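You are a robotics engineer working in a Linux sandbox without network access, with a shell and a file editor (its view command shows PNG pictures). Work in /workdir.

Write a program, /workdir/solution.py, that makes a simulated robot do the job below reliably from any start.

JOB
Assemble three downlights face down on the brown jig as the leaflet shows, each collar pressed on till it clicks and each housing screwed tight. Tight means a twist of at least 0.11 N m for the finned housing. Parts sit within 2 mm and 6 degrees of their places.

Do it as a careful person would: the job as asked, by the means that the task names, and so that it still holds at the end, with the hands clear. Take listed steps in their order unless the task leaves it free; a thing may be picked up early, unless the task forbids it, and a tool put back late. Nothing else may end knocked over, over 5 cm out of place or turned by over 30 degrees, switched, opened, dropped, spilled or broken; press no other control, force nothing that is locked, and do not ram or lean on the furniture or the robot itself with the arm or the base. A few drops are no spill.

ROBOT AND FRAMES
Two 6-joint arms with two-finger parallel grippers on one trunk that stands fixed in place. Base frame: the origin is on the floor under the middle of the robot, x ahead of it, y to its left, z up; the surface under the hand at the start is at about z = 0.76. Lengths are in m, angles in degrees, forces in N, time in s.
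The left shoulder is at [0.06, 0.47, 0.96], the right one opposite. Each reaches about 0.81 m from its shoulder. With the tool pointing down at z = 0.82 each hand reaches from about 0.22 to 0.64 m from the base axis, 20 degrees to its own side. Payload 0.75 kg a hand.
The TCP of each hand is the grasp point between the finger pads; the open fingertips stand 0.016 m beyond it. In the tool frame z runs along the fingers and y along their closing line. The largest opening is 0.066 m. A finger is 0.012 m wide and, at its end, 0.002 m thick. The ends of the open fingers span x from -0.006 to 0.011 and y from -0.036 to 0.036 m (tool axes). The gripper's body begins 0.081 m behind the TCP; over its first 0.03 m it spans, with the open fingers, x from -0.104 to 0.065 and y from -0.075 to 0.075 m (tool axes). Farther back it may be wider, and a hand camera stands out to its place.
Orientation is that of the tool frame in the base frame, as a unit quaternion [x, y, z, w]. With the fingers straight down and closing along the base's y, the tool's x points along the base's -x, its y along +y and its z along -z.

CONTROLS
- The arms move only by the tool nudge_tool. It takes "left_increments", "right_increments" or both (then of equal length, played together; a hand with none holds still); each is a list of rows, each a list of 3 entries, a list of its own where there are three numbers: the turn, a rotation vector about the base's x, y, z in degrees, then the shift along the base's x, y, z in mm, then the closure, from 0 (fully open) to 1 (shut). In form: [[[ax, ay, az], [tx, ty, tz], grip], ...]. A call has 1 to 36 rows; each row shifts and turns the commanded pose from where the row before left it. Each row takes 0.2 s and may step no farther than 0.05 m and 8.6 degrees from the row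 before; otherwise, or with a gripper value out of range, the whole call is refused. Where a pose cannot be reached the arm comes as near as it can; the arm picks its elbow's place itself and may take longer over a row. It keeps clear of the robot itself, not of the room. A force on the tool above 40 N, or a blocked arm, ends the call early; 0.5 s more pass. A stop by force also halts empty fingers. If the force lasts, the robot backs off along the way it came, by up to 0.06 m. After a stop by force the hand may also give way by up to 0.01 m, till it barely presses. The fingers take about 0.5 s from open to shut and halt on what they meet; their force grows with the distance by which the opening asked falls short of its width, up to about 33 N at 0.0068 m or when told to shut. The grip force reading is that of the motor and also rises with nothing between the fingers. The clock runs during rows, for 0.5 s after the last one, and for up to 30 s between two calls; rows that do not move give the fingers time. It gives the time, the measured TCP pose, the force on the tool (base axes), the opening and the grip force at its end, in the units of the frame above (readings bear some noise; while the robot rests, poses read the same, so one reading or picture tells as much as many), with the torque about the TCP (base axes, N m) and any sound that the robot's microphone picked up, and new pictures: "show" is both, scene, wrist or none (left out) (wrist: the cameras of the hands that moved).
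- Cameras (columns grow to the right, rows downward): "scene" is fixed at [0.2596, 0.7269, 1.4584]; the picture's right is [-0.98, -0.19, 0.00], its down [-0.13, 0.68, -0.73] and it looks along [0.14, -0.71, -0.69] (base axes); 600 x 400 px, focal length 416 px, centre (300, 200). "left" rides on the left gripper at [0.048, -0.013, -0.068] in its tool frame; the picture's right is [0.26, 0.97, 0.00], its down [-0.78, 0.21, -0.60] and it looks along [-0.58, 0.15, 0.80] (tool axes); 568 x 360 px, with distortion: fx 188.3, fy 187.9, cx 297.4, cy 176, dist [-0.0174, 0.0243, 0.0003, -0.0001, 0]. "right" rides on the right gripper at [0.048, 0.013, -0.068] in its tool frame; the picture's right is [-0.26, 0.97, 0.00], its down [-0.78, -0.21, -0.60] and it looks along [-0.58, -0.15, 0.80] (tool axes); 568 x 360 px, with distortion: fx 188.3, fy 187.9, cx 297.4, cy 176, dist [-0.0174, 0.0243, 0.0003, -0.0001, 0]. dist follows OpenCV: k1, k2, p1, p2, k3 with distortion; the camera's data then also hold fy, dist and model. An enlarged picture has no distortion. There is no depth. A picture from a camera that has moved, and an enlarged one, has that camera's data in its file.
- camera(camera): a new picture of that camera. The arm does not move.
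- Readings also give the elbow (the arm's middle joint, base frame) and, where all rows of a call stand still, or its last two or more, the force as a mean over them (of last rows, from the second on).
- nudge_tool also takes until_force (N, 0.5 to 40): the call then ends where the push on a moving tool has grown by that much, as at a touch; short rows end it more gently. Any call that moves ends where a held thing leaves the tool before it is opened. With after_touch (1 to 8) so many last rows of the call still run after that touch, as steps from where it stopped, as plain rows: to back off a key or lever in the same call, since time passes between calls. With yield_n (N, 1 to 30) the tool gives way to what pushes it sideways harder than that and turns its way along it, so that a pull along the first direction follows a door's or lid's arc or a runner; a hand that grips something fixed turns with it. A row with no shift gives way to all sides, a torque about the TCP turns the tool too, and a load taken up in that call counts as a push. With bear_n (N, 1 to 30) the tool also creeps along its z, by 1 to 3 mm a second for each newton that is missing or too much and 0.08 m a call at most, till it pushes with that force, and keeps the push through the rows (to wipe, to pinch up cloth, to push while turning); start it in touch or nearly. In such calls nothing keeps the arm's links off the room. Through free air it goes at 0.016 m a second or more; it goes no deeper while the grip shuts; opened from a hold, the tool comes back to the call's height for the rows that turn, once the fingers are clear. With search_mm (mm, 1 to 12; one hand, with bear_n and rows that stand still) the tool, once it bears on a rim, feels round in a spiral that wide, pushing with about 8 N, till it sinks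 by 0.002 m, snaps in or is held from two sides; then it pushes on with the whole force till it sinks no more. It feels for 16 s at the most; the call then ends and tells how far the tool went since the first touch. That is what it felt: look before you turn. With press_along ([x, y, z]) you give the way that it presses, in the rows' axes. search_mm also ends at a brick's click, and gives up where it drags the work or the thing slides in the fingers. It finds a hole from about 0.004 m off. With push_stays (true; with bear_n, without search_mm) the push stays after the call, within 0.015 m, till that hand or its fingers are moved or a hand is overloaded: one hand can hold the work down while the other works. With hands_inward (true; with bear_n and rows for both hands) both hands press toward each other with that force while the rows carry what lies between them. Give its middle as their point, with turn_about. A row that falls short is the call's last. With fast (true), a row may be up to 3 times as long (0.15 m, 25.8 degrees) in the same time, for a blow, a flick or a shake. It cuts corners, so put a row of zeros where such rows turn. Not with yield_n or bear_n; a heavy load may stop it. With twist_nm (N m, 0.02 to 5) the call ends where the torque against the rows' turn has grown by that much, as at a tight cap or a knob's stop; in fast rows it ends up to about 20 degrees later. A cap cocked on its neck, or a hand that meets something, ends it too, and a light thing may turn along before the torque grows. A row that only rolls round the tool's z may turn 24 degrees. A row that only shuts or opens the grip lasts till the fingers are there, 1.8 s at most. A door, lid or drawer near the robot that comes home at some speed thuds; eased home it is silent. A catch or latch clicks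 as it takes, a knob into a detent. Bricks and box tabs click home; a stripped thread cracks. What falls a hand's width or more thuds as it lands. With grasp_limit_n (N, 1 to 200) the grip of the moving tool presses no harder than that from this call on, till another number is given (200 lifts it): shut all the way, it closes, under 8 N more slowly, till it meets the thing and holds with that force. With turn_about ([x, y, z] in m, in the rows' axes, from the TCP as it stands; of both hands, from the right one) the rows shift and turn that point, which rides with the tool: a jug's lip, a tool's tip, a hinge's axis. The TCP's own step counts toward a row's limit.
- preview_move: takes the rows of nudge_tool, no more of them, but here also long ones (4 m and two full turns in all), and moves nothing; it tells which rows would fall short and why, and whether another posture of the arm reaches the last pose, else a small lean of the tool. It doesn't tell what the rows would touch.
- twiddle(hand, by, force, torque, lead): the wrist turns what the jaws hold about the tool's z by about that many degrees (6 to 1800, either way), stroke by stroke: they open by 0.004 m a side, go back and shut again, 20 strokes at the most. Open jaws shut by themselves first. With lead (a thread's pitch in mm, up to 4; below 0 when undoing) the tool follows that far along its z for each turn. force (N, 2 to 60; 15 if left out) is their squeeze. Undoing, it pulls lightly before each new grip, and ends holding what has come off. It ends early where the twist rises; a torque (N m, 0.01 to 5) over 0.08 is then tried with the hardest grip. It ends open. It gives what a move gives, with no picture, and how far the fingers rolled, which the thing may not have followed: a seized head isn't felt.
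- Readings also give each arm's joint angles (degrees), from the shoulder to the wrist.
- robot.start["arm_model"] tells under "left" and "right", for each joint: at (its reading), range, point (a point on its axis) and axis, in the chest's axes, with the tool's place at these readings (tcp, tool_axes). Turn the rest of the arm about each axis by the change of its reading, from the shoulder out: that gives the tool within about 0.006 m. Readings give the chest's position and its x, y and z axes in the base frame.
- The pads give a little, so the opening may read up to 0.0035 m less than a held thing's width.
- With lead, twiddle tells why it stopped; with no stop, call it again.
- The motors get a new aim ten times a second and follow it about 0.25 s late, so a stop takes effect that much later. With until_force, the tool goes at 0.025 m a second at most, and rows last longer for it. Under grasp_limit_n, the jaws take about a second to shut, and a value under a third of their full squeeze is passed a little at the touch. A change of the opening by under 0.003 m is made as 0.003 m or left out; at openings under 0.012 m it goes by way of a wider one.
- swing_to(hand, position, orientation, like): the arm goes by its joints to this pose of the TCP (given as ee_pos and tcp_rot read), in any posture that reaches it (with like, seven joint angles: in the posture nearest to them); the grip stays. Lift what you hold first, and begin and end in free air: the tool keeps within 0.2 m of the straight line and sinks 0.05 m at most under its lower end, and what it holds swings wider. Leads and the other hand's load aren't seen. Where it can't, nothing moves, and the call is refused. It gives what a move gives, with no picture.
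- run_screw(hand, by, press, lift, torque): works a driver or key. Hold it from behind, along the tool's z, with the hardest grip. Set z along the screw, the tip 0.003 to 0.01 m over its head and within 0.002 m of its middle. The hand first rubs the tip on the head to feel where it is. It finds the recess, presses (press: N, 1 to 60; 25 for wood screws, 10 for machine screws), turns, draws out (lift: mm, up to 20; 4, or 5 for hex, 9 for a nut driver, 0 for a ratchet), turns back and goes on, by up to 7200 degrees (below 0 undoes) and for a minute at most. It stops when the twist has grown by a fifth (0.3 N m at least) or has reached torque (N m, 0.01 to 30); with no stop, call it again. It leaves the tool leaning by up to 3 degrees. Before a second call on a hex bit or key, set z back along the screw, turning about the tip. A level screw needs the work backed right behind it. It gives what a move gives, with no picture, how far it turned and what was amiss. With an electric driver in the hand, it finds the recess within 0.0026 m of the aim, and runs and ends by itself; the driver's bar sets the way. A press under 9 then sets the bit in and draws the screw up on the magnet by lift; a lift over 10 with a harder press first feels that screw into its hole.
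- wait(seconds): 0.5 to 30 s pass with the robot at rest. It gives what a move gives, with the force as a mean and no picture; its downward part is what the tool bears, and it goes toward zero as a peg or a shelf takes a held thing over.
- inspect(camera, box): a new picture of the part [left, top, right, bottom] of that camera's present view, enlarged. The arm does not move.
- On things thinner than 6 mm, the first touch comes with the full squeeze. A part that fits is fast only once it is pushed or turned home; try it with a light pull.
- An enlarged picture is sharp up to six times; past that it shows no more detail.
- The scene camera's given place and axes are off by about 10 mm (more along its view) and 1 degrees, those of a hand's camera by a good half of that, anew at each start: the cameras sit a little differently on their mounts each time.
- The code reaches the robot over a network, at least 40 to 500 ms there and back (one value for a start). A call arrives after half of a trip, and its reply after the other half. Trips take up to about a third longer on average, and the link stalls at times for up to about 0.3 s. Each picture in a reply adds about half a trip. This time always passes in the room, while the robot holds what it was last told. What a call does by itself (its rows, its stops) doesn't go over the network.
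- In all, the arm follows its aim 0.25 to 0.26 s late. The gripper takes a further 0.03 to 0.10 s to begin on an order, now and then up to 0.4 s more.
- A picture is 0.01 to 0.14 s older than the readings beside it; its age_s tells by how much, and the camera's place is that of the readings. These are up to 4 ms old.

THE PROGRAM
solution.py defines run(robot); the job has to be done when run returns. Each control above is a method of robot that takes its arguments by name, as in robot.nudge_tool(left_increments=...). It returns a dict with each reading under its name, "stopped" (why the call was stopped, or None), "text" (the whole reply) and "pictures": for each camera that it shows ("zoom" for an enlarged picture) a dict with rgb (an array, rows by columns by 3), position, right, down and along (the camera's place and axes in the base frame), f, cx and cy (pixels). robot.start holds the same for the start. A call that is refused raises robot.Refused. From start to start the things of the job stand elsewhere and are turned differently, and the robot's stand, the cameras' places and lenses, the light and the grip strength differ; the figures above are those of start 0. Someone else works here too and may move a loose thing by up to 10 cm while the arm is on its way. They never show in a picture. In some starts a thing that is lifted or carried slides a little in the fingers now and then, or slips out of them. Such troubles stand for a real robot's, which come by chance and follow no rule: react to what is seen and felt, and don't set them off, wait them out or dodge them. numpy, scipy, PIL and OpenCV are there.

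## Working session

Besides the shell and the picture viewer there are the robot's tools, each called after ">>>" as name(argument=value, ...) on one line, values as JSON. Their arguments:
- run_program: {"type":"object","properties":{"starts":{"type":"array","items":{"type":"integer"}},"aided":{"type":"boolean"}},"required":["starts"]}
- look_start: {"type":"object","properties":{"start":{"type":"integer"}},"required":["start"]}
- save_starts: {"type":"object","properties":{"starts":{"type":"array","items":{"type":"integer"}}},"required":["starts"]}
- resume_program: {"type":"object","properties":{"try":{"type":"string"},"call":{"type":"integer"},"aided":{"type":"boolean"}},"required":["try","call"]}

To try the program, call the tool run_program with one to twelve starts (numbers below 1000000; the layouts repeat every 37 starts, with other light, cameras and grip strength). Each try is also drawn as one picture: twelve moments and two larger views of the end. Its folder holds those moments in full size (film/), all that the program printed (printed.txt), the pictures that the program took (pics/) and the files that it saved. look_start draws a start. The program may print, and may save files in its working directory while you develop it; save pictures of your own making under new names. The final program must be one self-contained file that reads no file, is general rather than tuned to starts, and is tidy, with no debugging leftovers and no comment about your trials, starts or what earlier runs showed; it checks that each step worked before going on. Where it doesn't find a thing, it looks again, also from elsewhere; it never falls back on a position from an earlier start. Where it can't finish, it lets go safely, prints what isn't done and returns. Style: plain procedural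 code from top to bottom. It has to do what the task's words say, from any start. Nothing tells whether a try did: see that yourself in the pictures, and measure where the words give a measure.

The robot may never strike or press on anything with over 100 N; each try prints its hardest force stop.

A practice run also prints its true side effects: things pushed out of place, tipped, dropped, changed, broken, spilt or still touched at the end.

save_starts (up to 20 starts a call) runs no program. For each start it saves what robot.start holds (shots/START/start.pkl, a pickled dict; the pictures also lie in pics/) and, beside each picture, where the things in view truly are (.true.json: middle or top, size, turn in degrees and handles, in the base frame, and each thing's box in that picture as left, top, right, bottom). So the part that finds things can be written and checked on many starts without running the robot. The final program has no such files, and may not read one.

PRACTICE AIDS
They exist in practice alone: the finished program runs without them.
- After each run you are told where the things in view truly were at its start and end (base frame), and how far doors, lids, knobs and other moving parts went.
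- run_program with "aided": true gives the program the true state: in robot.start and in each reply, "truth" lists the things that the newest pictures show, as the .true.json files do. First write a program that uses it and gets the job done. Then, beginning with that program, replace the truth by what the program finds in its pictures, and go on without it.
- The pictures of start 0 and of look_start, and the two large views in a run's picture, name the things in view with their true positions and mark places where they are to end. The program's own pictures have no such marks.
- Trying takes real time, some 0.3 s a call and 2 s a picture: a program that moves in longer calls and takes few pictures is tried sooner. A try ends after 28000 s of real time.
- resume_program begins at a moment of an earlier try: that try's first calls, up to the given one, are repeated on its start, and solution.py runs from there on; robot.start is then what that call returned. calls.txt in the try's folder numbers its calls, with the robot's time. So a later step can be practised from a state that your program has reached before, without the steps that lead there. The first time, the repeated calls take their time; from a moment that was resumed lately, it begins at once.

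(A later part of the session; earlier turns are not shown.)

```bash
cd /workdir && ls && wc -l src/*.py && cat build.sh && cat dbg.py && cat src/a_geometry.py src/b_shapes.py
```

```text
__pycache__
arms26.pkl
ba1.pkl
ba1.py
ba2.py
build.sh
cal15.py
dbg.py
devlib.py
dv.py
exp.py
kin.py
lv.py
m1.py
m2.py
m3.py
m4.py
m5.py
m6.py
m7.py
m8.py
montage.py
mv1.py
old
p1.py
p2.py
p3.py
p4.py
pics
res8.pkl
runs
s1.py
s10.py
s11.py
s12.py
s13.py
s14.py
s2.py
s3.py
s4.py
s5.py
s6.py
s7.py
s8.py
s9.py
shots
solution.py
src
start0
t1.py
t10.py
t2.py
t3.py
t4.py
t5.py
t6.py
t7.py
t8.py
t9.py
tv.py
v
world10.pkl
world11.pkl
world13.pkl
world14.pkl
world16.pkl
world19.pkl
world4.pkl
world8.pkl
world9.pkl
  101 src/a_geometry.py
  105 src/b_shapes.py
  132 src/c_vision.py
  222 src/d_arm.py
  123 src/e_calibration.py
  147 src/f_survey.py
  174 src/g_plan.py
  274 src/h_handle.py
  104 src/i_run.py
 1382 total
#!/bin/bash
cd /workdir
if [ "$1" = final ]; then cat src/*.py | grep -v '#dev$' > solution.py; else cat src/*.py dbg.py > solution.py; fi
python3 -m py_compile solution.py && wc -l solution.py

import pickle,time
LOG=[]; TAG=['']; WORLD=[]; LAST={}
np.set_printoptions(precision=2,suppress=True,linewidth=200)
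def slim(x,memo):
    if isinstance(x,dict):
        if id(x) not in memo:
            memo[id(x)]={}; memo[id(x)].update({k:slim(v,memo) for k,v in x.items() if k not in('image','directions','solid')})
        return memo[id(x)]
    if isinstance(x,(list,tuple)): return [slim(v,memo) for v in x]
    return x
def save(): pickle.dump(slim(LOG+[('world',WORLD[0])],{}),open('log.pkl','wb'))
class Spy:
    def __init__(s,r): s.r=r; s.start=r.start; s.Refused=r.Refused; LAST['robot']=r; LAST['n']=0
    def __getattr__(s,n):
        def f(**k):
            r=getattr(s.r,n)(**k); LAST['n']+=1
            if 'clock' in r: LAST['clock']=r['clock']
            if n=='inspect' and 'truth' in r: LOG.append(('truth',r['truth']))
            if 'truth' in r: LAST['truth']=r['truth']
            for l in r.get('text','').split('\n'):
                if l.startswith('heard'): print('   HEARD',l)
            return r
        return f
def CLOCK(): return f"t={LAST.get('clock')} call={LAST['n']} cpu={time.process_time():.0f}"
def TRUTH(pose):
    if 'truth' not in LAST: return ''
    T=LAST['truth']; T=T['things'] if isinstance(T,dict) else T
    b=np.mean([a['base'] for a in WORLD[0]['arms'].values()],0); p=pose[:3,3]-b
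    return ' '.join(f"{t['name'].split()[-1][:3]}({t['centre'][0]*1e3:.0f},{t['centre'][1]*1e3:.0f},{t['foot_top_z'][0]*1e3-760:.0f}-{t['foot_top_z'][1]*1e3-760:.0f},t{t['tilt']}"+(f",y{t['yaw']:.0f})" if t['name'][0] in 'tf' else ')') for t in sorted(T,key=lambda t:t['centre'][2]) if np.hypot(t['centre'][0]-p[0],t['centre'][1]-p[1])<0.03)
DEVTXT=open('dev.txt','w'); import builtins
def print(*a):
    builtins.print(*a,file=DEVTXT,flush=True)
    if isinstance(a[0],str) and a[0].startswith(('Not ','The ','All ')): builtins.print(*a)
"""Assembles three downlights on their jig with two arms and their wrist cameras."""
import cv2
import numpy as np
from scipy.ndimage import map_coordinates, maximum_filter
from scipy.optimize import least_squares
from scipy.spatial.transform import Rotation

MM = 0.001
DEG = np.pi / 180
UP = np.array([0.0, 0.0, 1.0])
TABLE = 0.76


# ---------------------------------------------------------------- frames and kinematics

UPPER_ARM, FOREARM, HAND = 0.30585, 0.3, 0.1998
FINGERTIP = 0.016
ELBOW_BEND = 11.227


def frame(position=(0, 0, 0), turn=(0, 0, 0)):
    """A 4 x 4 pose from a position and a rotation vector or matrix."""
    pose = np.eye(4)
    turn = np.asarray(turn, float)
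    pose[:3, :3] = turn if turn.ndim == 2 else cv2.Rodrigues(turn)[0]
    pose[:3, 3] = position
    return pose


def inverse(pose):
    return frame(-pose[:3, 3] @ pose[:3, :3], pose[:3, :3].T)


def apply(pose, points):
    return points @ pose[:3, :3].T + pose[:3, 3]


def shifted(pose, shift):
    return frame(pose[:3, 3] + shift, pose[:3, :3])


def difference(pose, origin):
    """Shift and rotation vector that take origin to pose, in the axes they are given in."""
    turn = Rotation.from_matrix(pose[:3, :3] @ origin[:3, :3].T).as_rotvec()
    return np.r_[pose[:3, 3] - origin[:3, 3], turn]


def wrap(angle, period=2 * np.pi):
    return (angle + period / 2) % period - period / 2


def heading_of(pose):
    return np.arctan2(pose[1, 0], pose[0, 0])


def levelled(pose):
    return frame(pose[:3, 3], heading_of(pose) * UP)


def about_y(angle):
    c, s = np.cos(angle), np.sin(angle)
    return np.array([[c, 0, s], [0, 1, 0], [-s, 0, c]])


def about_z(angle):
    c, s = np.cos(angle), np.sin(angle)
    return np.array([[c, -s, 0], [s, c, 0], [0, 0, 1]])


def leaning(heading, lean):
    """Tool axes with the fingers down, leaning toward a heading, and a level closing line."""
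    return about_z(heading) @ about_y(np.pi - lean)


def forward(shoulder, q):
    """Pose of the TCP and the arm's Jacobian at the joint angles q."""
    base = about_z(q[0])
    upper = base @ about_y(q[1])
    fore = upper @ about_y(q[2])
    rolled = fore @ about_z(q[3])
    hand = rolled @ about_y(q[4]) @ about_z(q[5])
    elbow = shoulder + UPPER_ARM * upper[:, 2]
    wrist = elbow + FOREARM * fore[:, 2]
    tcp = wrist + HAND * hand[:, 2]
    axes = np.array([UP, base[:, 1], base[:, 1], fore[:, 2], rolled[:, 1], hand[:, 2]])
    levers = tcp - np.array([shoulder, shoulder, elbow, wrist, wrist, wrist])
    return frame(tcp, hand), np.hstack([np.cross(axes, levers), axes]).T


def backward(shoulder, pose):
    """Joint angles for a TCP pose; a pose beyond reach gives a straight elbow."""
    wrist = pose[:3, 3] - HAND * pose[:3, 2] - shoulder
    bend = np.clip((wrist @ wrist - UPPER_ARM ** 2 - FOREARM ** 2) / (2 * UPPER_ARM * FOREARM), -1, 1)
    swing, elbow = np.arctan2(wrist[1], wrist[0]), np.arccos(bend)
    lift = (np.arctan2(np.hypot(wrist[0], wrist[1]), wrist[2])
            - np.arctan2(FOREARM * np.sin(elbow), UPPER_ARM + FOREARM * bend))
    m = (about_z(swing) @ about_y(lift + elbow)).T @ pose[:3, :3]
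    return np.array([swing, lift, elbow, np.arctan2(m[1, 2], m[0, 2]),
                     np.arccos(np.clip(m[2, 2], -1, 1)), np.arctan2(m[2, 1], -m[2, 0])])


# ---------------------------------------------------------------- what the things look like

CELL = 0.2 * MM


def circle(radius, height, x=0.0, y=0.0, count=72):
    """Points and tangents of a level circle; sizes in mm."""
    angle = np.arange(count) * 2 * np.pi / count
    c, s = np.cos(angle), np.sin(angle)
    return np.c_[radius * c + x, radius * s + y, np.full(count, height)] * MM, np.c_[-s, c, np.zeros(count)]


def line(start, end, count):
    """Points and tangents of a straight edge, clear of its ends; sizes in mm."""
    start, end = np.array(start) * MM, np.array(end) * MM
    points = start + (end - start) * ((np.arange(count) + 1) / (count + 1))[:, None]
    return points, np.tile((end - start) / np.linalg.norm(end - start), (count, 1))


def turned(edge, angle):
    return tuple(part @ about_z(angle).T for part in edge)


def make_shape(edges, profile=None):
    """A thing's visible edges and, for a round thing, the solid that its (r, z) profile sweeps."""
    shape = {'points': np.vstack([edge[0] for edge in edges]), 'tangents': np.vstack([edge[1] for edge in edges])}
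    if profile:
        solid = np.zeros((350, 250), np.uint8)
        cv2.fillPoly(solid, [np.round(np.array(profile) * MM / CELL).astype(np.int32)], 1)
        shape['solid'] = cv2.erode(solid, np.ones((3, 3)))
        shape['radius'], shape['top'] = np.max(profile, axis=0) * MM
    return shape


def finger_shape(width):
    """The edges that outline both fingers, in the tool frame."""
    edges = []
    for side in (-1, 1):
        def at(x, y, z):
            return x, side * (width / MM / 2 + y), z
        edges += [line(at(8.1, 1.76, 16), at(14.3, 14.75, -14), 20), line(at(7.5, 0, 16), at(-1.5, 0, 16), 8),
                  line(at(-1.8, 0, 16), at(-12.05, 2.75, -14), 20)]
    return make_shape(edges)


def finger_corners(width, side):
    """Corners of a block that holds one finger, in the tool frame."""
    corners = np.array([(8.2, 0, 16), (8.2, 1.8, 16), (-1.8, 0, 16), (-1.8, 1.8, 16),
                        (21, 5, -44), (21, 28, -44), (-22.5, 5, -44), (-22.5, 28, -44)]) * MM
    return (corners + [0, width / 2, 0]) * [1, side, 1]


JIG_NEAR, JIG_FAR, JIG_END, JIG_FOOT, JIG_TOP, PITCH = -62.25, 52.35, 175.1, 1.7, 12.0, 115.2
BOSS = (17.15, 18.9)


def jig_shape(eye, outline=False):
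    """The jig's edges, or only its outline, as an eye at this place in the jig's frame sees them."""
    corners = [(JIG_NEAR, -JIG_END), (JIG_NEAR, JIG_END), (JIG_FAR, JIG_END), (JIG_FAR, -JIG_END)]
    beyond = [JIG_NEAR - eye[0] / MM, eye[1] / MM - JIG_END, eye[0] / MM - JIG_FAR, -JIG_END - eye[1] / MM]
    edges = [] if outline else [circle(*BOSS, y=k * PITCH, count=36) for k in (-1, 0, 1)]
    for k, count in enumerate((70, 24, 70, 24)):
        heights = [JIG_TOP] if beyond[k] < 25 else [JIG_FOOT] if outline else [JIG_FOOT, JIG_TOP]
        edges += [line((*corners[k], height), (*corners[(k + 1) % 4], height), count) for height in heights]
    return make_shape(edges)


PINS = [(x, y) for x in (-8.0, 8.0) for y in (-40.5, 40.5)]
PIN_TOP = 26.0

LEAFLET_HALF, LEAFLET_SLOPE, LEAFLET_TOP = 210, 56.5 * DEG, 265
LEAFLET_SHAPE = make_shape([line((0, -LEAFLET_HALF, 1.3), (0, LEAFLET_HALF, 1.3), 40)] + [
    line((0, y, 1.3), (150 * np.cos(LEAFLET_SLOPE), y, 1.3 + 150 * np.sin(LEAFLET_SLOPE)), 30)
    for y in (-LEAFLET_HALF, LEAFLET_HALF)])

EAR = [line((33, -4.5, 8.5), (44, -4.5, 8.5), 6), line((33, 4.5, 8.5), (44, 4.5, 8.5), 6),
       line((44, -4.5, 8.5), (44, 4.5, 8.5), 5)]
EARS = EAR + [turned(edge, np.pi) for edge in EAR]
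FINS = [turned(line((11, y, 62), (26.3, y, 62), 4), k * np.pi / 8) for k in range(16) for y in (-1, 1)]
SHAPES = {
    'jig': make_shape([circle(*BOSS), circle(18.5, JIG_TOP)] + [circle(1.6, PIN_TOP, x, y, 12) for x, y in PINS]
                      + [circle(3.2, JIG_TOP, x, y, 12) for x, y in PINS], [(0, 12), (18.5, 12), BOSS, (0, BOSS[1])]),
    'ring': make_shape([circle(35.5, 3), circle(24.65, 13), circle(23.45, 13), circle(20.1, 2.8)] + EARS,
                       [(20, 0), (35.5, 0), (35.5, 3), (24.65, 3), (24.65, 13), (23.45, 13), (23.45, 3), (20, 3)]),
    'bowl': make_shape([circle(10.9, 23.4), circle(15.5, 25.7), circle(22, 0)],
                       [(0, 0), (22, 0), (21, 10), (15.5, 20), (15.5, 25.7), (13.7, 25.7), (13.7, 23.4), (0, 23.4)]),
    'lens': make_shape([circle(13.3, 8.3), circle(13.3, 1)], [(0, 0), (13.3, 0), (13.3, 8.3), (0, 8.3)]),
    'collar': make_shape([circle(4.9, 22.5, count=36), circle(16.15, 17.5), circle(18.1, 17), circle(19, 0)],
                         [(0, 0), (19, 0), (18.1, 17), (8, 17.5), (6.1, 22.3), (0, 22.3)]),
    'led': make_shape([circle(9.9, 9.5), circle(14.7, 9.2), circle(14.75, 0)],
                      [(0, 0), (14.75, 0), (14.75, 9.3), (0, 9.3)]),
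    'housing': make_shape([circle(28.5, 0)] + FINS, [(0, 0), (28.5, 0), (26.3, 62), (0, 62)])}

# The leaflet's steps in their order. In mm: the width that the fingers read, the height of their tips on the
# part, how high over the table the part comes to rest at a station, and how far above that it is still free.
PARTS = {
    'ring': {'width': 48.6, 'hold': 4.5, 'seat': 12.0, 'free': 13},
    'bowl': {'width': 30.7, 'hold': 19.0, 'seat': 14.8, 'free': 12},
    'lens': {'width': 25.4, 'hold': 3.5, 'seat': 38.2, 'free': 5},
    'collar': {'width': 36.5, 'hold': 6.0, 'seat': 35.0, 'free': 15},
    'led': {'width': 28.9, 'hold': 3.0, 'seat': 51.6, 'free': 7},
    'housing': {'width': 52.7, 'hold': 42.0, 'seat': 19.0, 'free': 9}}
COLLAR_SHOULDER, SCREW_TRAVEL = 17.5 * MM, 4 * MM
```

```bash
cd /workdir && cat src/c_vision.py src/d_arm.py
```

```text
# ---------------------------------------------------------------- fitting shapes to pictures

def project(view, points):
    """Pixels and depths of world points."""
    local = (points - view['camera'][:3, 3]) @ view['camera'][:3, :3]
    depth = local[..., 2]
    return local[..., :2] / np.maximum(depth, 1e-3)[..., None] * view['f'] + view['centre'], depth


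def sample(image, pixels):
    """Values of an image at pixels of any shape; zero outside of it."""
    grid = pixels.reshape(-1, pixels.shape[-2], 2).astype(np.float32)
    values = cv2.remap(image, grid, None, cv2.INTER_LINEAR)
    return values.reshape(pixels.shape[:-1] + image.shape[2:])


def smooth(rgb, sigma):
    """The picture on a scale that gives edges in the shade the weight of those in the light."""
    return cv2.GaussianBlur(np.sqrt(rgb.astype(np.float32) + 8), (0, 0), sigma)


def edge_directions(image, faint):
    """Per pixel, cosine and sine of twice the edge normal's angle, fading out on faint edges."""
    dx = cv2.Sobel(image, cv2.CV_32F, 1, 0, scale=0.125)
    dy = cv2.Sobel(image, cv2.CV_32F, 0, 1, scale=0.125)
    xx, yy, xy = (dx * dx).sum(2), (dy * dy).sum(2), (dx * dy).sum(2)
    return np.dstack([xx - yy, 2 * xy]) / (xx + yy + faint ** 2)[..., None]


def edge_normals(view, points, tangents):
    pixels = project(view, points)[0]
    along = project(view, points + 1e-4 * tangents)[0] - pixels
    along /= np.linalg.norm(along, axis=1, keepdims=True) + 1e-12
    return pixels, np.c_[-along[:, 1], along[:, 0]]


def hidden(points, eye, shape, pose):
    """Which points the solid of a round shape hides from the eye."""
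    if 'solid' not in shape:
        return np.zeros(len(points), bool)
    local = inverse(pose)
    points, eye = apply(local, points), apply(local, eye)
    rays = (eye - points) / np.linalg.norm(eye - points, axis=1, keepdims=True)
    length = np.clip((shape['top'] - points[:, 2]) / np.maximum(rays[:, 2], 0.01), 2 * MM, 0.09).max()
    path = points[:, None] + rays[:, None] * np.arange(0.7 * MM, length, 0.7 * MM)[:, None]
    cells = np.stack([np.hypot(path[..., 0], path[..., 1]), path[..., 2]], -1) / CELL
    return sample(shape['solid'], cells).max(1) > 0


def exposed_edges(view, shape, pose, others=()):
    """The edge points of a shape that no solid hides, and their tangents, in the shape's frame."""
    world = apply(pose, shape['points'])
    seen = project(view, world)[1] > 0.02
    for other, place in ((shape, pose), *others):
        seen &= ~hidden(world, view['camera'][:3, 3], other, place)
    return shape['points'][seen], shape['tangents'][seen]


def visible_edges(view, shape, pose, others=()):
    """Those exposed edge points that lie in the free part of the picture."""
    points, tangents = exposed_edges(view, shape, pose, others)
    seen = sample(view['free'], project(view, apply(pose, points))[0]) > 0 if len(points) else []
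    return points[seen], tangents[seen]


def shift_grid(wide, long, step, high=0.0):
    """Shifts on a grid that spans so many mm to either side along x, y and z."""
    axes = [np.arange(-(half // step), half // step + 1) * step for half in (wide, long, high)]
    return np.stack(np.meshgrid(*axes), -1).reshape(-1, 3) * MM


def match(view, shape, pose, shifts, others=()):
    """For each shift of the pose: how well the shape's edges lie along the picture's, and the share in view."""
    points, tangents = exposed_edges(view, shape, pose, others)
    if len(points) < 12:
        return np.zeros((2, len(shifts)))
    some = np.linspace(0, len(points) - 1, min(len(points), 101)).astype(int)
    world = apply(pose, points[some])
    normals = edge_normals(view, world, tangents[some] @ pose[:3, :3].T)[1]
    wanted = np.c_[normals[:, 0] ** 2 - normals[:, 1] ** 2, 2 * normals[:, 0] * normals[:, 1]]
    pixels = project(view, world + shifts[:, None])[0]
    free = sample(view['free'], pixels)
    agreement = ((sample(view['directions'], pixels) * wanted).sum(2) * free).mean(1)
    return agreement / (0.2 + 0.8 * free.mean(1)), free.mean(1)


def nearest_edges(view, pixels, normals, reach):
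    """Distance along each normal to the best edge within reach, and how distinct that edge is."""
    steps = np.arange(-reach - 1.5, reach + 1.75, 0.5)
    tangents = np.c_[normals[:, 1], -normals[:, 0]]
    lines = pixels[:, None] + normals[:, None] * steps[:, None]
    profile = sum(sample(view['image'], lines + side * tangents[:, None]) for side in (-1.5, 0, 1.5)) / 3
    slope = np.linalg.norm(profile[:, 4:] - profile[:, :-4], axis=2)
    usable = cv2.erode(sample(view['free'], lines), np.ones((1, 5)))[:, 3:-3] > 0
    before, here, after = slope[:, :-2], slope[:, 1:-1], slope[:, 2:]
    steps = steps[3:-3]
    peaks = (here >= before) & (here > after) & usable
    merit = peaks * np.sqrt(here) * np.exp(-(steps / reach) ** 2)
    best = np.arange(len(pixels)), merit.argmax(1)
    between = 0.25 * (before - after)[best] / np.minimum((before - 2 * here + after)[best], -1e-6)
    strength = (here * peaks)[best] ** 2
    return steps[best[1]] + np.clip(between, -0.5, 0.5), strength / (strength + 0.45 ** 2)


def refine(view, shape, guess, slack, reaches, others=(), start=None):
    """Fits a pose to the picture's edges; slack is how far the guess may be off, as shift and turn.

    The fit holds the pose, its covariance, and the share of the shape's visible edges that the
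    picture bears out.
    """
    pose = guess if start is None else start
    for reach in reaches:
        points, tangents = visible_edges(view, shape, pose, others)
        if len(points) < 12:
            return {'pose': pose, 'share': 0.0, 'spread': np.diag(slack ** 2)}
        pixels, normals = edge_normals(view, apply(pose, points), tangents @ pose[:3, :3].T)
        gaps, strength = nearest_edges(view, pixels, normals, reach)
        targets = pixels + normals * gaps[:, None]
        for _ in range(3):
            world = apply(pose, points)
            pixels, depth = project(view, world)
            gaps = ((targets - pixels) * normals).sum(1)
            toward = np.c_[normals * view['f'], -((pixels - view['centre']) * normals).sum(1)]
            toward = toward / depth[:, None] @ view['camera'][:3, :3].T
            slopes = np.c_[toward, np.cross(world - pose[:3, 3], toward)]
            weights = strength / (1 + (gaps / (0.25 * reach)) ** 2) / reach ** 2
            spread = np.linalg.inv(slopes.T @ (slopes * weights[:, None]) + np.diag(slack ** -2.0))
            step = spread @ (slopes.T @ (weights * gaps) - difference(pose, guess) / slack ** 2)
            pose = frame(pose[:3, 3] + step[:3], cv2.Rodrigues(step[3:])[0] @ pose[:3, :3])
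    return {'pose': pose, 'share': float(np.mean(strength * (np.abs(gaps) < 1.2))), 'spread': spread}


# ---------------------------------------------------------------- moving the arms

OPEN = 0.066
SAG = np.array([0.0, 2.3, 1.27, 3.1, 2.0, 0.0]) * DEG  # per metre of a joint's lever
PLAY = np.array([0.12, 0.33, 0.33, 0.16, 0.18, 0.15]) * DEG
LEARNING = np.array([0.15, 0.6, 0.15, 0.15, 0.15, 0.15])


def new_arm(start, name):
    """What is known of an arm: its model, its errors and its latest state."""
    side = 1 if name == 'left' else -1
    axes = [[0.25624 * side, 0.96661, 0], [-0.77551, 0.20571 * side, -0.59689], [-0.577, 0.15279 * side, 0.80233]]
    mount = frame([0.0475, -0.0126 * side, -0.0681 + 0.00075 * side],
                  Rotation.from_matrix(np.transpose(axes)).as_matrix())
    shoulder = np.round(np.add(start['arm_model'][name]['point'][1], start['chest position']), 3)
    arm = {'name': name, 'side': side, 'shoulder': shoulder, 'stated_mount': mount, 'mount': mount,
           'offsets': np.zeros(6), 'base': np.zeros(3), 'trim': np.zeros(6), 'opening': OPEN,
           'load': None, 'parked': False}
    note(arm, start)
    return arm


def note(arm, reply):
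    """Takes in a reply's readings; the joint angles are sharpened with the finer pose reading."""
    name, flip = arm['name'], -arm['side']
    a = reply[name + '_joint angles']
    q = np.array([flip * a[0], a[1] + ELBOW_BEND, a[3] - ELBOW_BEND, flip * a[4], a[5], flip * a[6]]) * DEG
    pose, jacobian = forward(arm['shoulder'], q)
    read = frame(reply[name + '_ee_pos'], Rotation.from_quat(reply[name + '_tcp_rot']).as_matrix())
    trust = np.repeat([1e4, 1.2e3], 3)
    slopes = jacobian * trust[:, None]
    misfit = difference(read, pose) * trust
    arm['q'] = q + np.linalg.solve(slopes.T @ slopes + 1.6e3 ** 2 * np.eye(6), slopes.T @ misfit)
    arm['width'] = reply[name + '_width']


def tool_pose(arm, q=None):
    """Where the tool truly is at these joint readings (the present ones if left out)."""
    return shifted(forward(arm['shoulder'], (arm['q'] if q is None else q) + arm['offsets'])[0], arm['base'])


def joints_for(arm, pose):
    """The joint readings at which the tool truly has this pose."""
    return backward(arm['shoulder'] + arm['base'], pose) - arm['offsets']


def command_for(arm, q, way=0):
    """The pose to command so that the joints get to q against their weight and, going this way, their friction."""
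    sag = SAG * forward(arm['shoulder'], q)[1][2]
    play = PLAY + [0, 0.4 * abs(sag[1]), 0, 0, 0, 0]
    return forward(arm['shoulder'], q + sag + arm['trim'] + way * play)[0]


def relax(robot, arm):
    """Commands the arm to stay where it is without pushing; later rows build on this command."""
    arm['aim'] = command_for(arm, arm['q'])
    note(arm, robot.swing_to(hand=arm['name'], position=arm['aim'][:3, 3].tolist(),
                             orientation=Rotation.from_matrix(arm['aim'][:3, :3]).as_quat().tolist()))


def drive(robot, arm, commands, **options):
    """Plays commanded poses, as a rule one to a row, and returns the last reply."""
    rows = []
    for command in commands:
        step = difference(command, arm['aim'])
        pieces = 1 + int(max(np.linalg.norm(step[:3]) / 0.049, np.linalg.norm(step[3:]) / (8.5 * DEG)))
        shift, turn = np.round(step[:3] / MM / pieces, 1), np.round(step[3:] / DEG / pieces, 2)
        arm['aim'] = frame(arm['aim'][:3, 3] + pieces * shift * MM,
                           cv2.Rodrigues(pieces * turn * DEG)[0] @ arm['aim'][:3, :3])
        rows += [[turn.tolist(), shift.tolist(), float(1 - arm['opening'] / OPEN)]] * pieces
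    for first in range(0, len(rows), 36):
        reply = robot.nudge_tool(**{arm['name'] + '_increments': rows[first:first + 36]}, **options)
        note(arm, reply)
        if reply['stopped']:
            print('   STOPPED', reply['stopped'])  #dev
            break
    if reply['stopped'] or 'bear_n' in options:
        relax(robot, arm)
    return reply


def set_fingers(robot, arm, opening):
    arm['opening'] = float(np.clip(opening, 0, OPEN))
    drive(robot, arm, [arm['aim']])


def follow(robot, arm, poses, **options):
    """Takes the tool through true poses, one to a row, with the joints' sag and friction made up for."""
    commands, way, before = [], np.zeros(6), arm['q']
    for pose in poses:
        q = joints_for(arm, pose)
        way, before = np.clip(way + (q - before) / (0.1 * DEG), -1, 1), q
        commands.append(command_for(arm, q, way))
    arm['parked'] = False
    return drive(robot, arm, commands + commands[-1:], **options)


def bearing(arm, point):
    """Heading from the arm's shoulder to a point."""
    return np.arctan2(point[1] - arm['shoulder'][1], point[0] - arm['shoulder'][0])


def between(arm, start, end, shares):
    """Poses on the way from start to end: the wrist goes straight, and the hand turns evenly against the arm."""
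    first, last = (pose[:3, 3] - HAND * pose[:3, 2] for pose in (start, end))
    axes = about_z(-bearing(arm, first)) @ start[:3, :3]
    turn = Rotation.from_matrix(axes.T @ about_z(-bearing(arm, last)) @ end[:3, :3]).as_rotvec()
    poses = []
    for share in shares:
        wrist = first + (last - first) * share
        hand = about_z(bearing(arm, wrist)) @ axes @ cv2.Rodrigues(turn * share)[0]
        poses.append(frame(wrist + HAND * hand[:, 2], hand))
    return poses


def ramp(arm, start, end, pace):
    """Poses from start to end, easing in and out, at most pace apart."""
    poses = between(arm, start, end, np.linspace(0, 1, 5))
    steps = np.array([difference(b, a) for a, b in zip(poses, poses[1:])])
    length = 4 * max(np.linalg.norm(steps[:, :3], axis=1).max() / pace,
                     np.linalg.norm(steps[:, 3:], axis=1).max() / (7.5 * DEG))
    speeds = np.r_[0.4, np.ones(int(length)), 0.6, 0.2]
    return between(arm, start, end, np.cumsum(speeds) / speeds.sum())


def move(robot, arm, *poses, pace=0.04, **options):
    """Takes the tool to one true pose after the other."""
    legs = zip((tool_pose(arm), *poses), poses)
    return follow(robot, arm, [pose for start, end in legs for pose in ramp(arm, start, end, pace)], **options)


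def lower(robot, arm, pose, pace=0.008):
    """Lowers the tool through free air, and learns from where it lands."""
    reply = move(robot, arm, pose, pace=pace)
    miss = joints_for(arm, pose) - arm['q']
    LOG.append(('lower', arm['name'], arm['q'], miss, difference(tool_pose(arm), pose), arm['trim']))  #dev
    if not reply['stopped']:
        arm['trim'] = np.clip(arm['trim'] + LEARNING * miss, -0.7 * DEG, 0.7 * DEG)
    return reply


def pointing(tip, heading, lean):
    """The tool pose that has the fingertips' middle at tip."""
    axes = leaning(heading, lean)
    return frame(tip - axes @ [0.003, 0, FINGERTIP], axes)


def strain(arm, pose):
    """A cost for coming near the ends of the joints' ranges or a straight elbow; infinite beyond them."""
    q = joints_for(arm, pose) / DEG
    if not (q[1] < 80.8 and 15 < q[2] < 158 and abs(q[3]) < 110 and 15 < q[4] < 118 and abs(q[5]) < 160):
        return np.inf
    return np.sum(np.maximum([(q[1] - 76) / 2, (42 - q[2]) / 8, (q[2] - 135) / 12, (35 - q[4]) / 10], 0) ** 2)


def within_reach(arm, pose):
    """The pose, drawn toward the shoulder as far as the arm needs it."""
    inward = about_z(bearing(arm, pose[:3, 3] - HAND * pose[:3, 2])) @ [-0.002, 0, 0]
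    while joints_for(arm, pose)[2] < 16 * DEG:
        pose = shifted(pose, inward)
    return pose


def go_high(robot, arm, pose):
    """Takes the empty hand to a pose high above the table, lifting it first if it is low."""
    here = tool_pose(arm)
    lift = [within_reach(arm, shifted(here, (0.89 - here[2, 3]) * UP))] if here[2, 3] < 0.88 else []
    move(robot, arm, *lift, within_reach(arm, pose))


def park(robot, arm):
    """Takes the hand to the front of its own shoulder, out of the other's way."""
    if not arm['parked']:
        go_high(robot, arm, pointing(arm['shoulder'] + [0.27, 0, 0.02], 0, 0))
        arm['parked'] = True


# ---------------------------------------------------------------- looking

WHOLE = (0, 0, 568, 360)


def look(robot, arm, box):
    """A picture of the hand's camera with its true pose and with the fingers masked out."""
    picture = robot.inspect(camera=arm['name'], box=[int(edge) for edge in box])['pictures']['zoom']
    axes = Rotation.from_matrix(np.transpose([picture['right'], picture['down'], picture['along']])).as_matrix()
    q = backward(arm['shoulder'], frame(picture['position'], axes) @ inverse(arm['stated_mount']))
    rgb = np.asarray(picture['rgb'])
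    view = {'rgb': rgb, 'f': picture['f'], 'centre': np.array([picture['cx'], picture['cy']]), 'q': q,
            'image': smooth(rgb, 0.8), 'directions': edge_directions(smooth(rgb, 1.4), 0.1)}
    return place_view(view, arm)


def place_view(view, arm):
    """Gives a view the poses that the arm's calibration implies, and its mask."""
    view['tool'] = tool_pose(arm, view['q'])
    view['camera'] = view['tool'] @ arm['mount']
    view['free'] = np.pad(np.ones(np.subtract(view['rgb'].shape[:2], 4), np.uint8), 2)
    for side in (-1, 1):
        pixels = project(view, apply(view['tool'], finger_corners(arm['width'], side)))[0]
        hull = cv2.convexHull(np.clip(pixels, -2e4, 2e4).astype(np.int32))
        cv2.fillConvexPoly(view['free'], hull, 0)
        cv2.polylines(view['free'], [hull], True, 0, int(3 + view['f'] / 70))
    return view


def look_at(robot, arm, points):
    """An enlarged picture that holds all of these world points."""
    whole = {'camera': tool_pose(arm) @ arm['mount'], 'f': 188.0, 'centre': np.array([297.0, 176.0])}
    pixels = np.clip(project(whole, points)[0], 0, [568, 360])
    low, high = pixels.min(0), pixels.max(0)
    half = np.array([284, 180]) * np.clip(((high - low + 8) / [568, 360]).max(), 0.25, 1)
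    middle = np.clip((low + high) / 2, half, [568, 360] - half)
    return look(robot, arm, np.r_[middle - half, middle + half])


def on_plane(view, pixels, height):
    """The world points at this height that the pixels show."""
    rays = np.c_[(pixels - view['centre']) / view['f'], np.ones(len(pixels))] @ view['camera'][:3, :3].T
    return view['camera'][:3, 3] + rays * ((height - view['camera'][2, 3]) / np.minimum(rays[:, 2:], -1e-3))
```

```bash
cd /workdir && cat src/e_calibration.py src/f_survey.py
```

```text
# ---------------------------------------------------------------- finding the jig and calibrating on it

CALIBRATION_VIEWS = (  # station (1 is the one nearest to the arm), heading from the radial, lean, tip height
    (0.6, 0, 12, 0.92), (1, -45, 8, 0.87), (1, 50, 8, 0.87), (0.7, 35, 28, 0.86), (0.7, -40, 28, 0.86),
    (0, 0, 32, 0.86), (1, 0, -5, 0.86), (0, -20, 20, 0.87), (0, 25, 22, 0.87))
CALIBRATION_BOX = (127, 0, 467, 215)


def fit_fingers(view):
    """The gripper's pose as this view has it, from the outline of the open fingers."""
    dark = cv2.GaussianBlur(np.clip(view['rgb'].max(2), 45, 85).astype(np.float32), (0, 0), view['f'] / 160)
    dark = np.dstack([dark / 12] * 3)
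    bare = {**view, 'free': np.pad(np.ones(np.subtract(dark.shape[:2], 4), np.uint8), 2)}
    rough = {**bare, 'image': dark, 'directions': edge_directions(dark, 0.1)}
    shape = finger_shape(OPEN)
    shifts = shift_grid(13, 13, 1, 13) @ view['camera'][:3, :3].T
    start = shifted(view['tool'], shifts[match(rough, shape, view['tool'], shifts)[0].argmax()])
    slack = np.repeat([20 * MM, 3 * DEG], 3)
    start = refine(rough, shape, view['tool'], slack, (12, 7, 4), start=start)['pose']
    return refine(bare, shape, view['tool'], slack, (2.5, 1.5), start=start)


def brown_patch(view, middle, margin):
    """The pixels of the largest brown patch that lies within margin of a jig with this middle."""
    red, green, blue = np.moveaxis(cv2.GaussianBlur(view['rgb'], (0, 0), 1).astype(np.float32), 2, 0)
    brown = (red > 1.25 * green + 3) & (red > 1.4 * blue) & (red > 40)
    places = on_plane(view, np.argwhere(brown)[:, ::-1], TABLE + JIG_TOP * MM)
    brown[brown] = (np.abs(places - middle)[:, :2] < np.array([-JIG_NEAR, JIG_END]) * MM + margin).all(1)
    count, labels, stats, _ = cv2.connectedComponentsWithStats(brown.astype(np.uint8))
    if count < 2 or stats[1:, cv2.CC_STAT_AREA].max() < 800:
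        return None
    return np.argwhere(labels == 1 + stats[1:, cv2.CC_STAT_AREA].argmax())[:, ::-1]


def fit_jig(view, guess, margin):
    """The jig's pose as this view has it, given that it lies within margin of the guess."""
    board = brown_patch(view, guess[:3, 3], margin)
    if board is None:
        return {'share': 0.0}
    filled = np.zeros(view['rgb'].shape, np.float32)
    cv2.fillConvexPoly(filled, cv2.convexHull(board.astype(np.int32)), (3, 3, 3))
    rough = {**view, 'image': cv2.GaussianBlur(filled, (0, 0), 1.5)}
    slack = np.array([margin, margin, 0.01, 2 * DEG, 2 * DEG, 4 * DEG])
    outline = jig_shape(apply(inverse(guess), view['camera'][:3, 3]), outline=True)
    fits = []
    for start in (guess, refine(rough, outline, guess, slack, (100, 60, 40, 25, 15, 8))['pose']):
        shape = jig_shape(apply(inverse(start), view['camera'][:3, 3]))
        fits += [refine(view, shape, guess, 4 * slack, reaches, start=start)
                 for reaches in ((12, 8, 5, 3, 2, 1.5), (5, 3, 2, 1.5))]
    return max(fits, key=lambda fit: fit['share'])


def sighting(view, fit, is_jig):
    """A fit with what is needed to compare it with a model of the arm."""
    wobble = np.diag(np.repeat([0.3 * MM, 0.08 * DEG] if is_jig else [0.3 * MM, 0.5 * DEG], 3))
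    wobble[:3, 3:] = np.cross(wobble[3:, 3:], fit['pose'][:3, 3] - view['tool'][:3, 3]).T
    weight = np.linalg.inv(np.linalg.cholesky(fit['spread'] + wobble @ wobble.T))
    return {'q': view['q'], 'camera': view['camera'], 'pose': fit['pose'], 'weight': weight, 'is_jig': is_jig}


def solve_errors(arm, sightings, jig):
    """Finds the joint offsets, base shift and camera mount that explain the sightings; returns the misfit."""
    stated = arm['stated_mount']
    slack = np.r_[np.array([3, 0.7, 0.7, 2.5, 2.5, 2.5]) * DEG, 0.03, 0.03, 0.01, np.repeat([6 * MM, 0.7 * DEG], 3)]

    def misfit(scaled):
        x = scaled * slack
        arm['offsets'], arm['base'] = x[:6], x[6:9]
        arm['mount'] = frame(stated[:3, 3] + x[9:12], cv2.Rodrigues(x[12:])[0] @ stated[:3, :3])
        errors = []
        for seen in sightings:
            in_tool = inverse(tool_pose(arm, seen['q'])) @ jig if seen['is_jig'] else np.eye(4)
            error = seen['weight'] @ difference(seen['camera'] @ inverse(arm['mount']) @ in_tool, seen['pose'])
            errors.append(error / (1 + error @ error / 25) ** 0.25)
        return np.r_[np.ravel(errors), scaled]

    errors = misfit(least_squares(misfit, np.zeros(15), max_nfev=8).x)[:-15].reshape(-1, 6)
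    return np.sqrt(np.mean(errors[[seen['is_jig'] for seen in sightings]] ** 2, axis=1))


def sight_jig(arm, view, guess, margin, sightings):
    """Adds what a view shows of the fingers and the jig to the sightings; tells whether the jig was there."""
    fingers = fit_fingers(view)
    if fingers['share'] > 0.8:
        sightings.append(sighting(view, fingers, False))
        arm['mount'] = inverse(fingers['pose']) @ view['camera']
    board = fit_jig(place_view(view, arm), guess, margin)
    if board['share'] > 0.65:
        sightings.append(sighting(view, board, True))
    return board['share'] > 0.65


def calibrate(robot, arm, jig):
    """Finds the jig (unless it is known) and, on it, the arm's errors. Returns the jig's pose or None."""
    sightings = []
    middle = np.array([0.48, 0.0, TABLE]) if jig is None else jig[:3, 3]
    for back, aside in ((0.13, 0), (0.11, 0), (0.16, 0), (0.08, 0.15), (0.12, 0), (0.12, -0.15), (0.12, 0)):
        heading = bearing(arm, middle) / 3
        tip = middle + about_z(heading) @ [-back, aside, 0.21]
        move(robot, arm, within_reach(arm, pointing(tip, heading, 14 * DEG)))
        view = look(robot, arm, WHOLE)
        board = brown_patch(view, middle, [0.1, 0.25])
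        if board is None:
            continue
        places = on_plane(view, board, TABLE + JIG_TOP * MM)
        seen = np.r_[np.percentile(places[:, :2], [1, 99], axis=0).mean(0), TABLE]
        centred, middle = np.linalg.norm(seen - middle) < 0.06, seen if jig is None else middle
        if (centred or jig is not None) and sight_jig(arm, view, frame(middle), 0.06, sightings):
            break
    else:
        return None
    if jig is None:
        jig = frame([*sightings[-1]['pose'][:2, 3], TABLE])
    solve_errors(arm, sightings, jig)
    for station, turn, lean, height in CALIBRATION_VIEWS:
        tip = np.r_[jig[:2, 3] + [0, station * arm['side'] * PITCH * MM], height]
        move(robot, arm, within_reach(arm, pointing(tip, bearing(arm, tip) + turn * DEG, lean * DEG)))
        sight_jig(arm, look(robot, arm, CALIBRATION_BOX), jig, 0.04, sightings)
        misfits = solve_errors(arm, sightings, jig)
    print(arm['name'], len(sightings), misfits.round(1), arm['offsets'] / DEG, arm['base'] / MM, difference(arm['mount'], arm['stated_mount']) / np.repeat([MM, DEG], 3))  #dev
    return jig if (misfits < 2).sum() >= 5 else None


# ---------------------------------------------------------------- finding the parts and the leaflet

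SURVEY_BOX = (117, 0, 477, 228)
# A kind's edges may also be found on the kinds before it, so those are told first. With the least score.
LEAST_SCORES = {'ring': 0.57, 'housing': 0.42, 'bowl': 0.74, 'collar': 0.68, 'led': 0.76, 'lens': 0.76}


def station_pose(world, station):
    return shifted(world['jig'], [0, station * PITCH * MM, 0])


def grounded(world, places):
    """The places at the height of the table or, where it lies under them, of the jig."""
    x, y, _ = (places - world['jig'][:3, 3]).T / MM
    on_jig = (x > JIG_NEAR) & (x < JIG_FAR) & (np.abs(y) < JIG_END)
    return np.c_[places[:, :2], TABLE + on_jig * JIG_TOP * MM]


def take_arm(robot, world, side):
    """The arm of this side, with the other one out of its way."""
    park(robot, world['arms'][-side])
    return world['arms'][side]


def viewpoint(arm, place, turn):
    """A pose high above the table from which the camera has this place in the middle of its picture."""
    heading = bearing(arm, place) / 2 + turn
    for lean in np.arange(0, 36, 5) * DEG:
        back = 0.27 * np.tan(lean + 0.2) - 0.05 - 0.06 * np.sin(lean)
        pose = pointing(place + about_z(heading) @ [-back, 0, 0.19], heading, lean)
        if np.isfinite(strain(arm, pose)):
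            break
    return pose


def look_over(robot, world, places, turn=0.0):
    """Views of these places on the table, each by the arm of its side."""
    views = []
    for x, y in places:
        arm = take_arm(robot, world, 1 if y > 0 else -1)
        if arm['opening'] < OPEN:
            set_fingers(robot, arm, OPEN)
        go_high(robot, arm, viewpoint(arm, np.array([np.clip(x, 0.26, 0.68), y, TABLE]), turn))
        views.append(look(robot, arm, SURVEY_BOX))
    return views


def table_grid(world, shift=0.0):
    """Places whose views cover the table, in a serpentine."""
    rows = world['jig'][1, 3] + (np.arange(-2.5, 3) + shift) * 0.18
    return [(x, y) for k, y in enumerate(rows) for x in (0.28, 0.41, 0.54, 0.67)[::1 if k % 2 else -1]]


def candidates(world, view, kind):
    """Scores and places of whatever in a view might be a part of this kind."""
    eye, shape = view['camera'][:3, 3], SHAPES[kind]
    tiles = grounded(world, eye + shift_grid(320, 320, 40))
    tiles = tiles[(np.abs(tiles[:, 0] - 0.49) < 0.31) & (np.linalg.norm(tiles - eye, axis=1) < 0.44)]
    busy = cv2.blur((np.linalg.norm(view['directions'], axis=2) > 0.7) * view['free'].astype(np.float32), (41, 41))
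    shifts, found = shift_grid(20, 20, 2), []
    for tile in tiles[sample(busy, project(view, tiles + shape['top'] * UP)[0]) > 0.03]:
        scores = match(view, shape, frame(tile), shifts)[0]
        if scores.max() > 0.75 * LEAST_SCORES[kind]:
            found.append((scores.max(), tile + shifts[scores.argmax()]))
    return found


def assess(views, kind, place):
    """How well the views bear out a part of this kind near a place: score, weight of the views, and place."""
    shape, shifts = SHAPES[kind], shift_grid(4, 4, 1)
    scores, weights, places = [0.0], [0.02], [place]
    for view in views:
        distance = np.linalg.norm(view['camera'][:3, 3] - place)
        top = project(view, place[None] + shape['top'] * UP)[0]
        if distance < 0.46 and sample(view['free'], top)[0]:
            agreement, seen = match(view, shape, frame(place), shifts)
            best = agreement.argmax()
            scores.append(agreement[best])
            weights.append(seen[best] ** 4 * (0.3 / distance) ** 3)
            places.append(place + shifts[best])
    return np.average(scores, 0, weights), sum(weights), np.average(places, 0, weights)


def ear_heading(views, place):
    """The heading of the ears of a ring that lies at this place."""
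    headings, ears, shifts = np.arange(0, 180, 4) * DEG, make_shape(EARS), shift_grid(3, 3, 1)
    total = np.zeros(len(headings))
    for view in views:
        if np.linalg.norm(view['camera'][:3, 3] - place) < 0.42 and sample(view['free'], project(view, place[None])[0])[0]:
            total += [np.prod(match(view, ears, frame(place, heading * UP), shifts), 0).max() for heading in headings]
    return headings[total.argmax()]


def is_vacant(world, kind, place):
    """Whether a part of this kind could lie here, given the stations and the parts that are known."""
    taken = [(station_pose(world, k), 0.03) for k in (-1, 0, 1)]
    taken += [(part['pose'], SHAPES[part['kind']]['radius']) for part in world['parts'] if part['pose'] is not None]
    return all(np.linalg.norm(pose[:2, 3] - place[:2]) > radius + SHAPES[kind]['radius'] - 0.008
               for pose, radius in taken)


def find_parts(world, views):
    """Forgets the loose parts that the views show to be gone, and finds places for the missing ones."""
    for part in world['parts']:
        if part['pose'] is not None and part['station'] is None:
            score, weight, _ = assess(views, part['kind'], part['pose'][:3, 3])
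            if weight > 0.6 and score < LEAST_SCORES[part['kind']] - 0.15:
                part['pose'] = None
    for kind, least in LEAST_SCORES.items():
        missing = [part for part in world['parts'] if part['kind'] == kind and part['pose'] is None]
        if not missing:
            continue
        places = []
        for _, place in sorted((one for view in views for one in candidates(world, view, kind)), key=lambda c: -c[0]):
            if is_vacant(world, kind, place) and all(np.linalg.norm(place - other) > 0.005 for other in places):
                places.append(place)
        for score, _, place in sorted((assess(views, kind, place) for place in places), key=lambda a: -a[0]):
            if missing and score > least and is_vacant(world, kind, place):
                missing.pop()['pose'] = frame(place, UP * (ear_heading(views, place) if kind == 'ring' else 0))
                print('found', kind, round(score, 2), place)  #dev


def find_leaflet(world, views):
    """The pose of the middle of the leaflet's foot."""
    shifts, best = shift_grid(60, 260, 3), (-1, None)
    views = [view for view in views if view['camera'][0, 3] > 0.3]
    for yaw in np.arange(-6, 7, 2) * DEG:
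        guess = frame(world['jig'][:3, 3] + [0.16, 0.1, 0], yaw * UP)
        agreement, seen = np.stack([match(view, LEAFLET_SHAPE, guess, shifts) for view in views], 1)
        scores = (agreement * (0.2 + 0.8 * seen)).sum(0) / (seen.sum(0) + 0.5)
        if scores.max() > best[0]:
            best = scores.max(), shifted(guess, shifts[scores.argmax()])
    print('leaflet', round(best[0], 2), best[1][:3, 3] - world['jig'][:3, 3])  #dev
    return best[1]


def search(robot, world, part):
    """Looks for a missing part around where it was last seen, then over the whole table from other sides."""
    x, y = part['last seen'][:2]
    nearby = [(x, y), (x + 0.09, y + 0.08), (x - 0.09, y + 0.08), (x - 0.09, y - 0.08), (x + 0.09, y - 0.08)]
    for places, turn in ((nearby, 0), (table_grid(world, 0.3), 20), (table_grid(world, -0.3), -20)):
        find_parts(world, look_over(robot, world, places, turn * DEG))
        if part['pose'] is not None:
            return True
    return False
```

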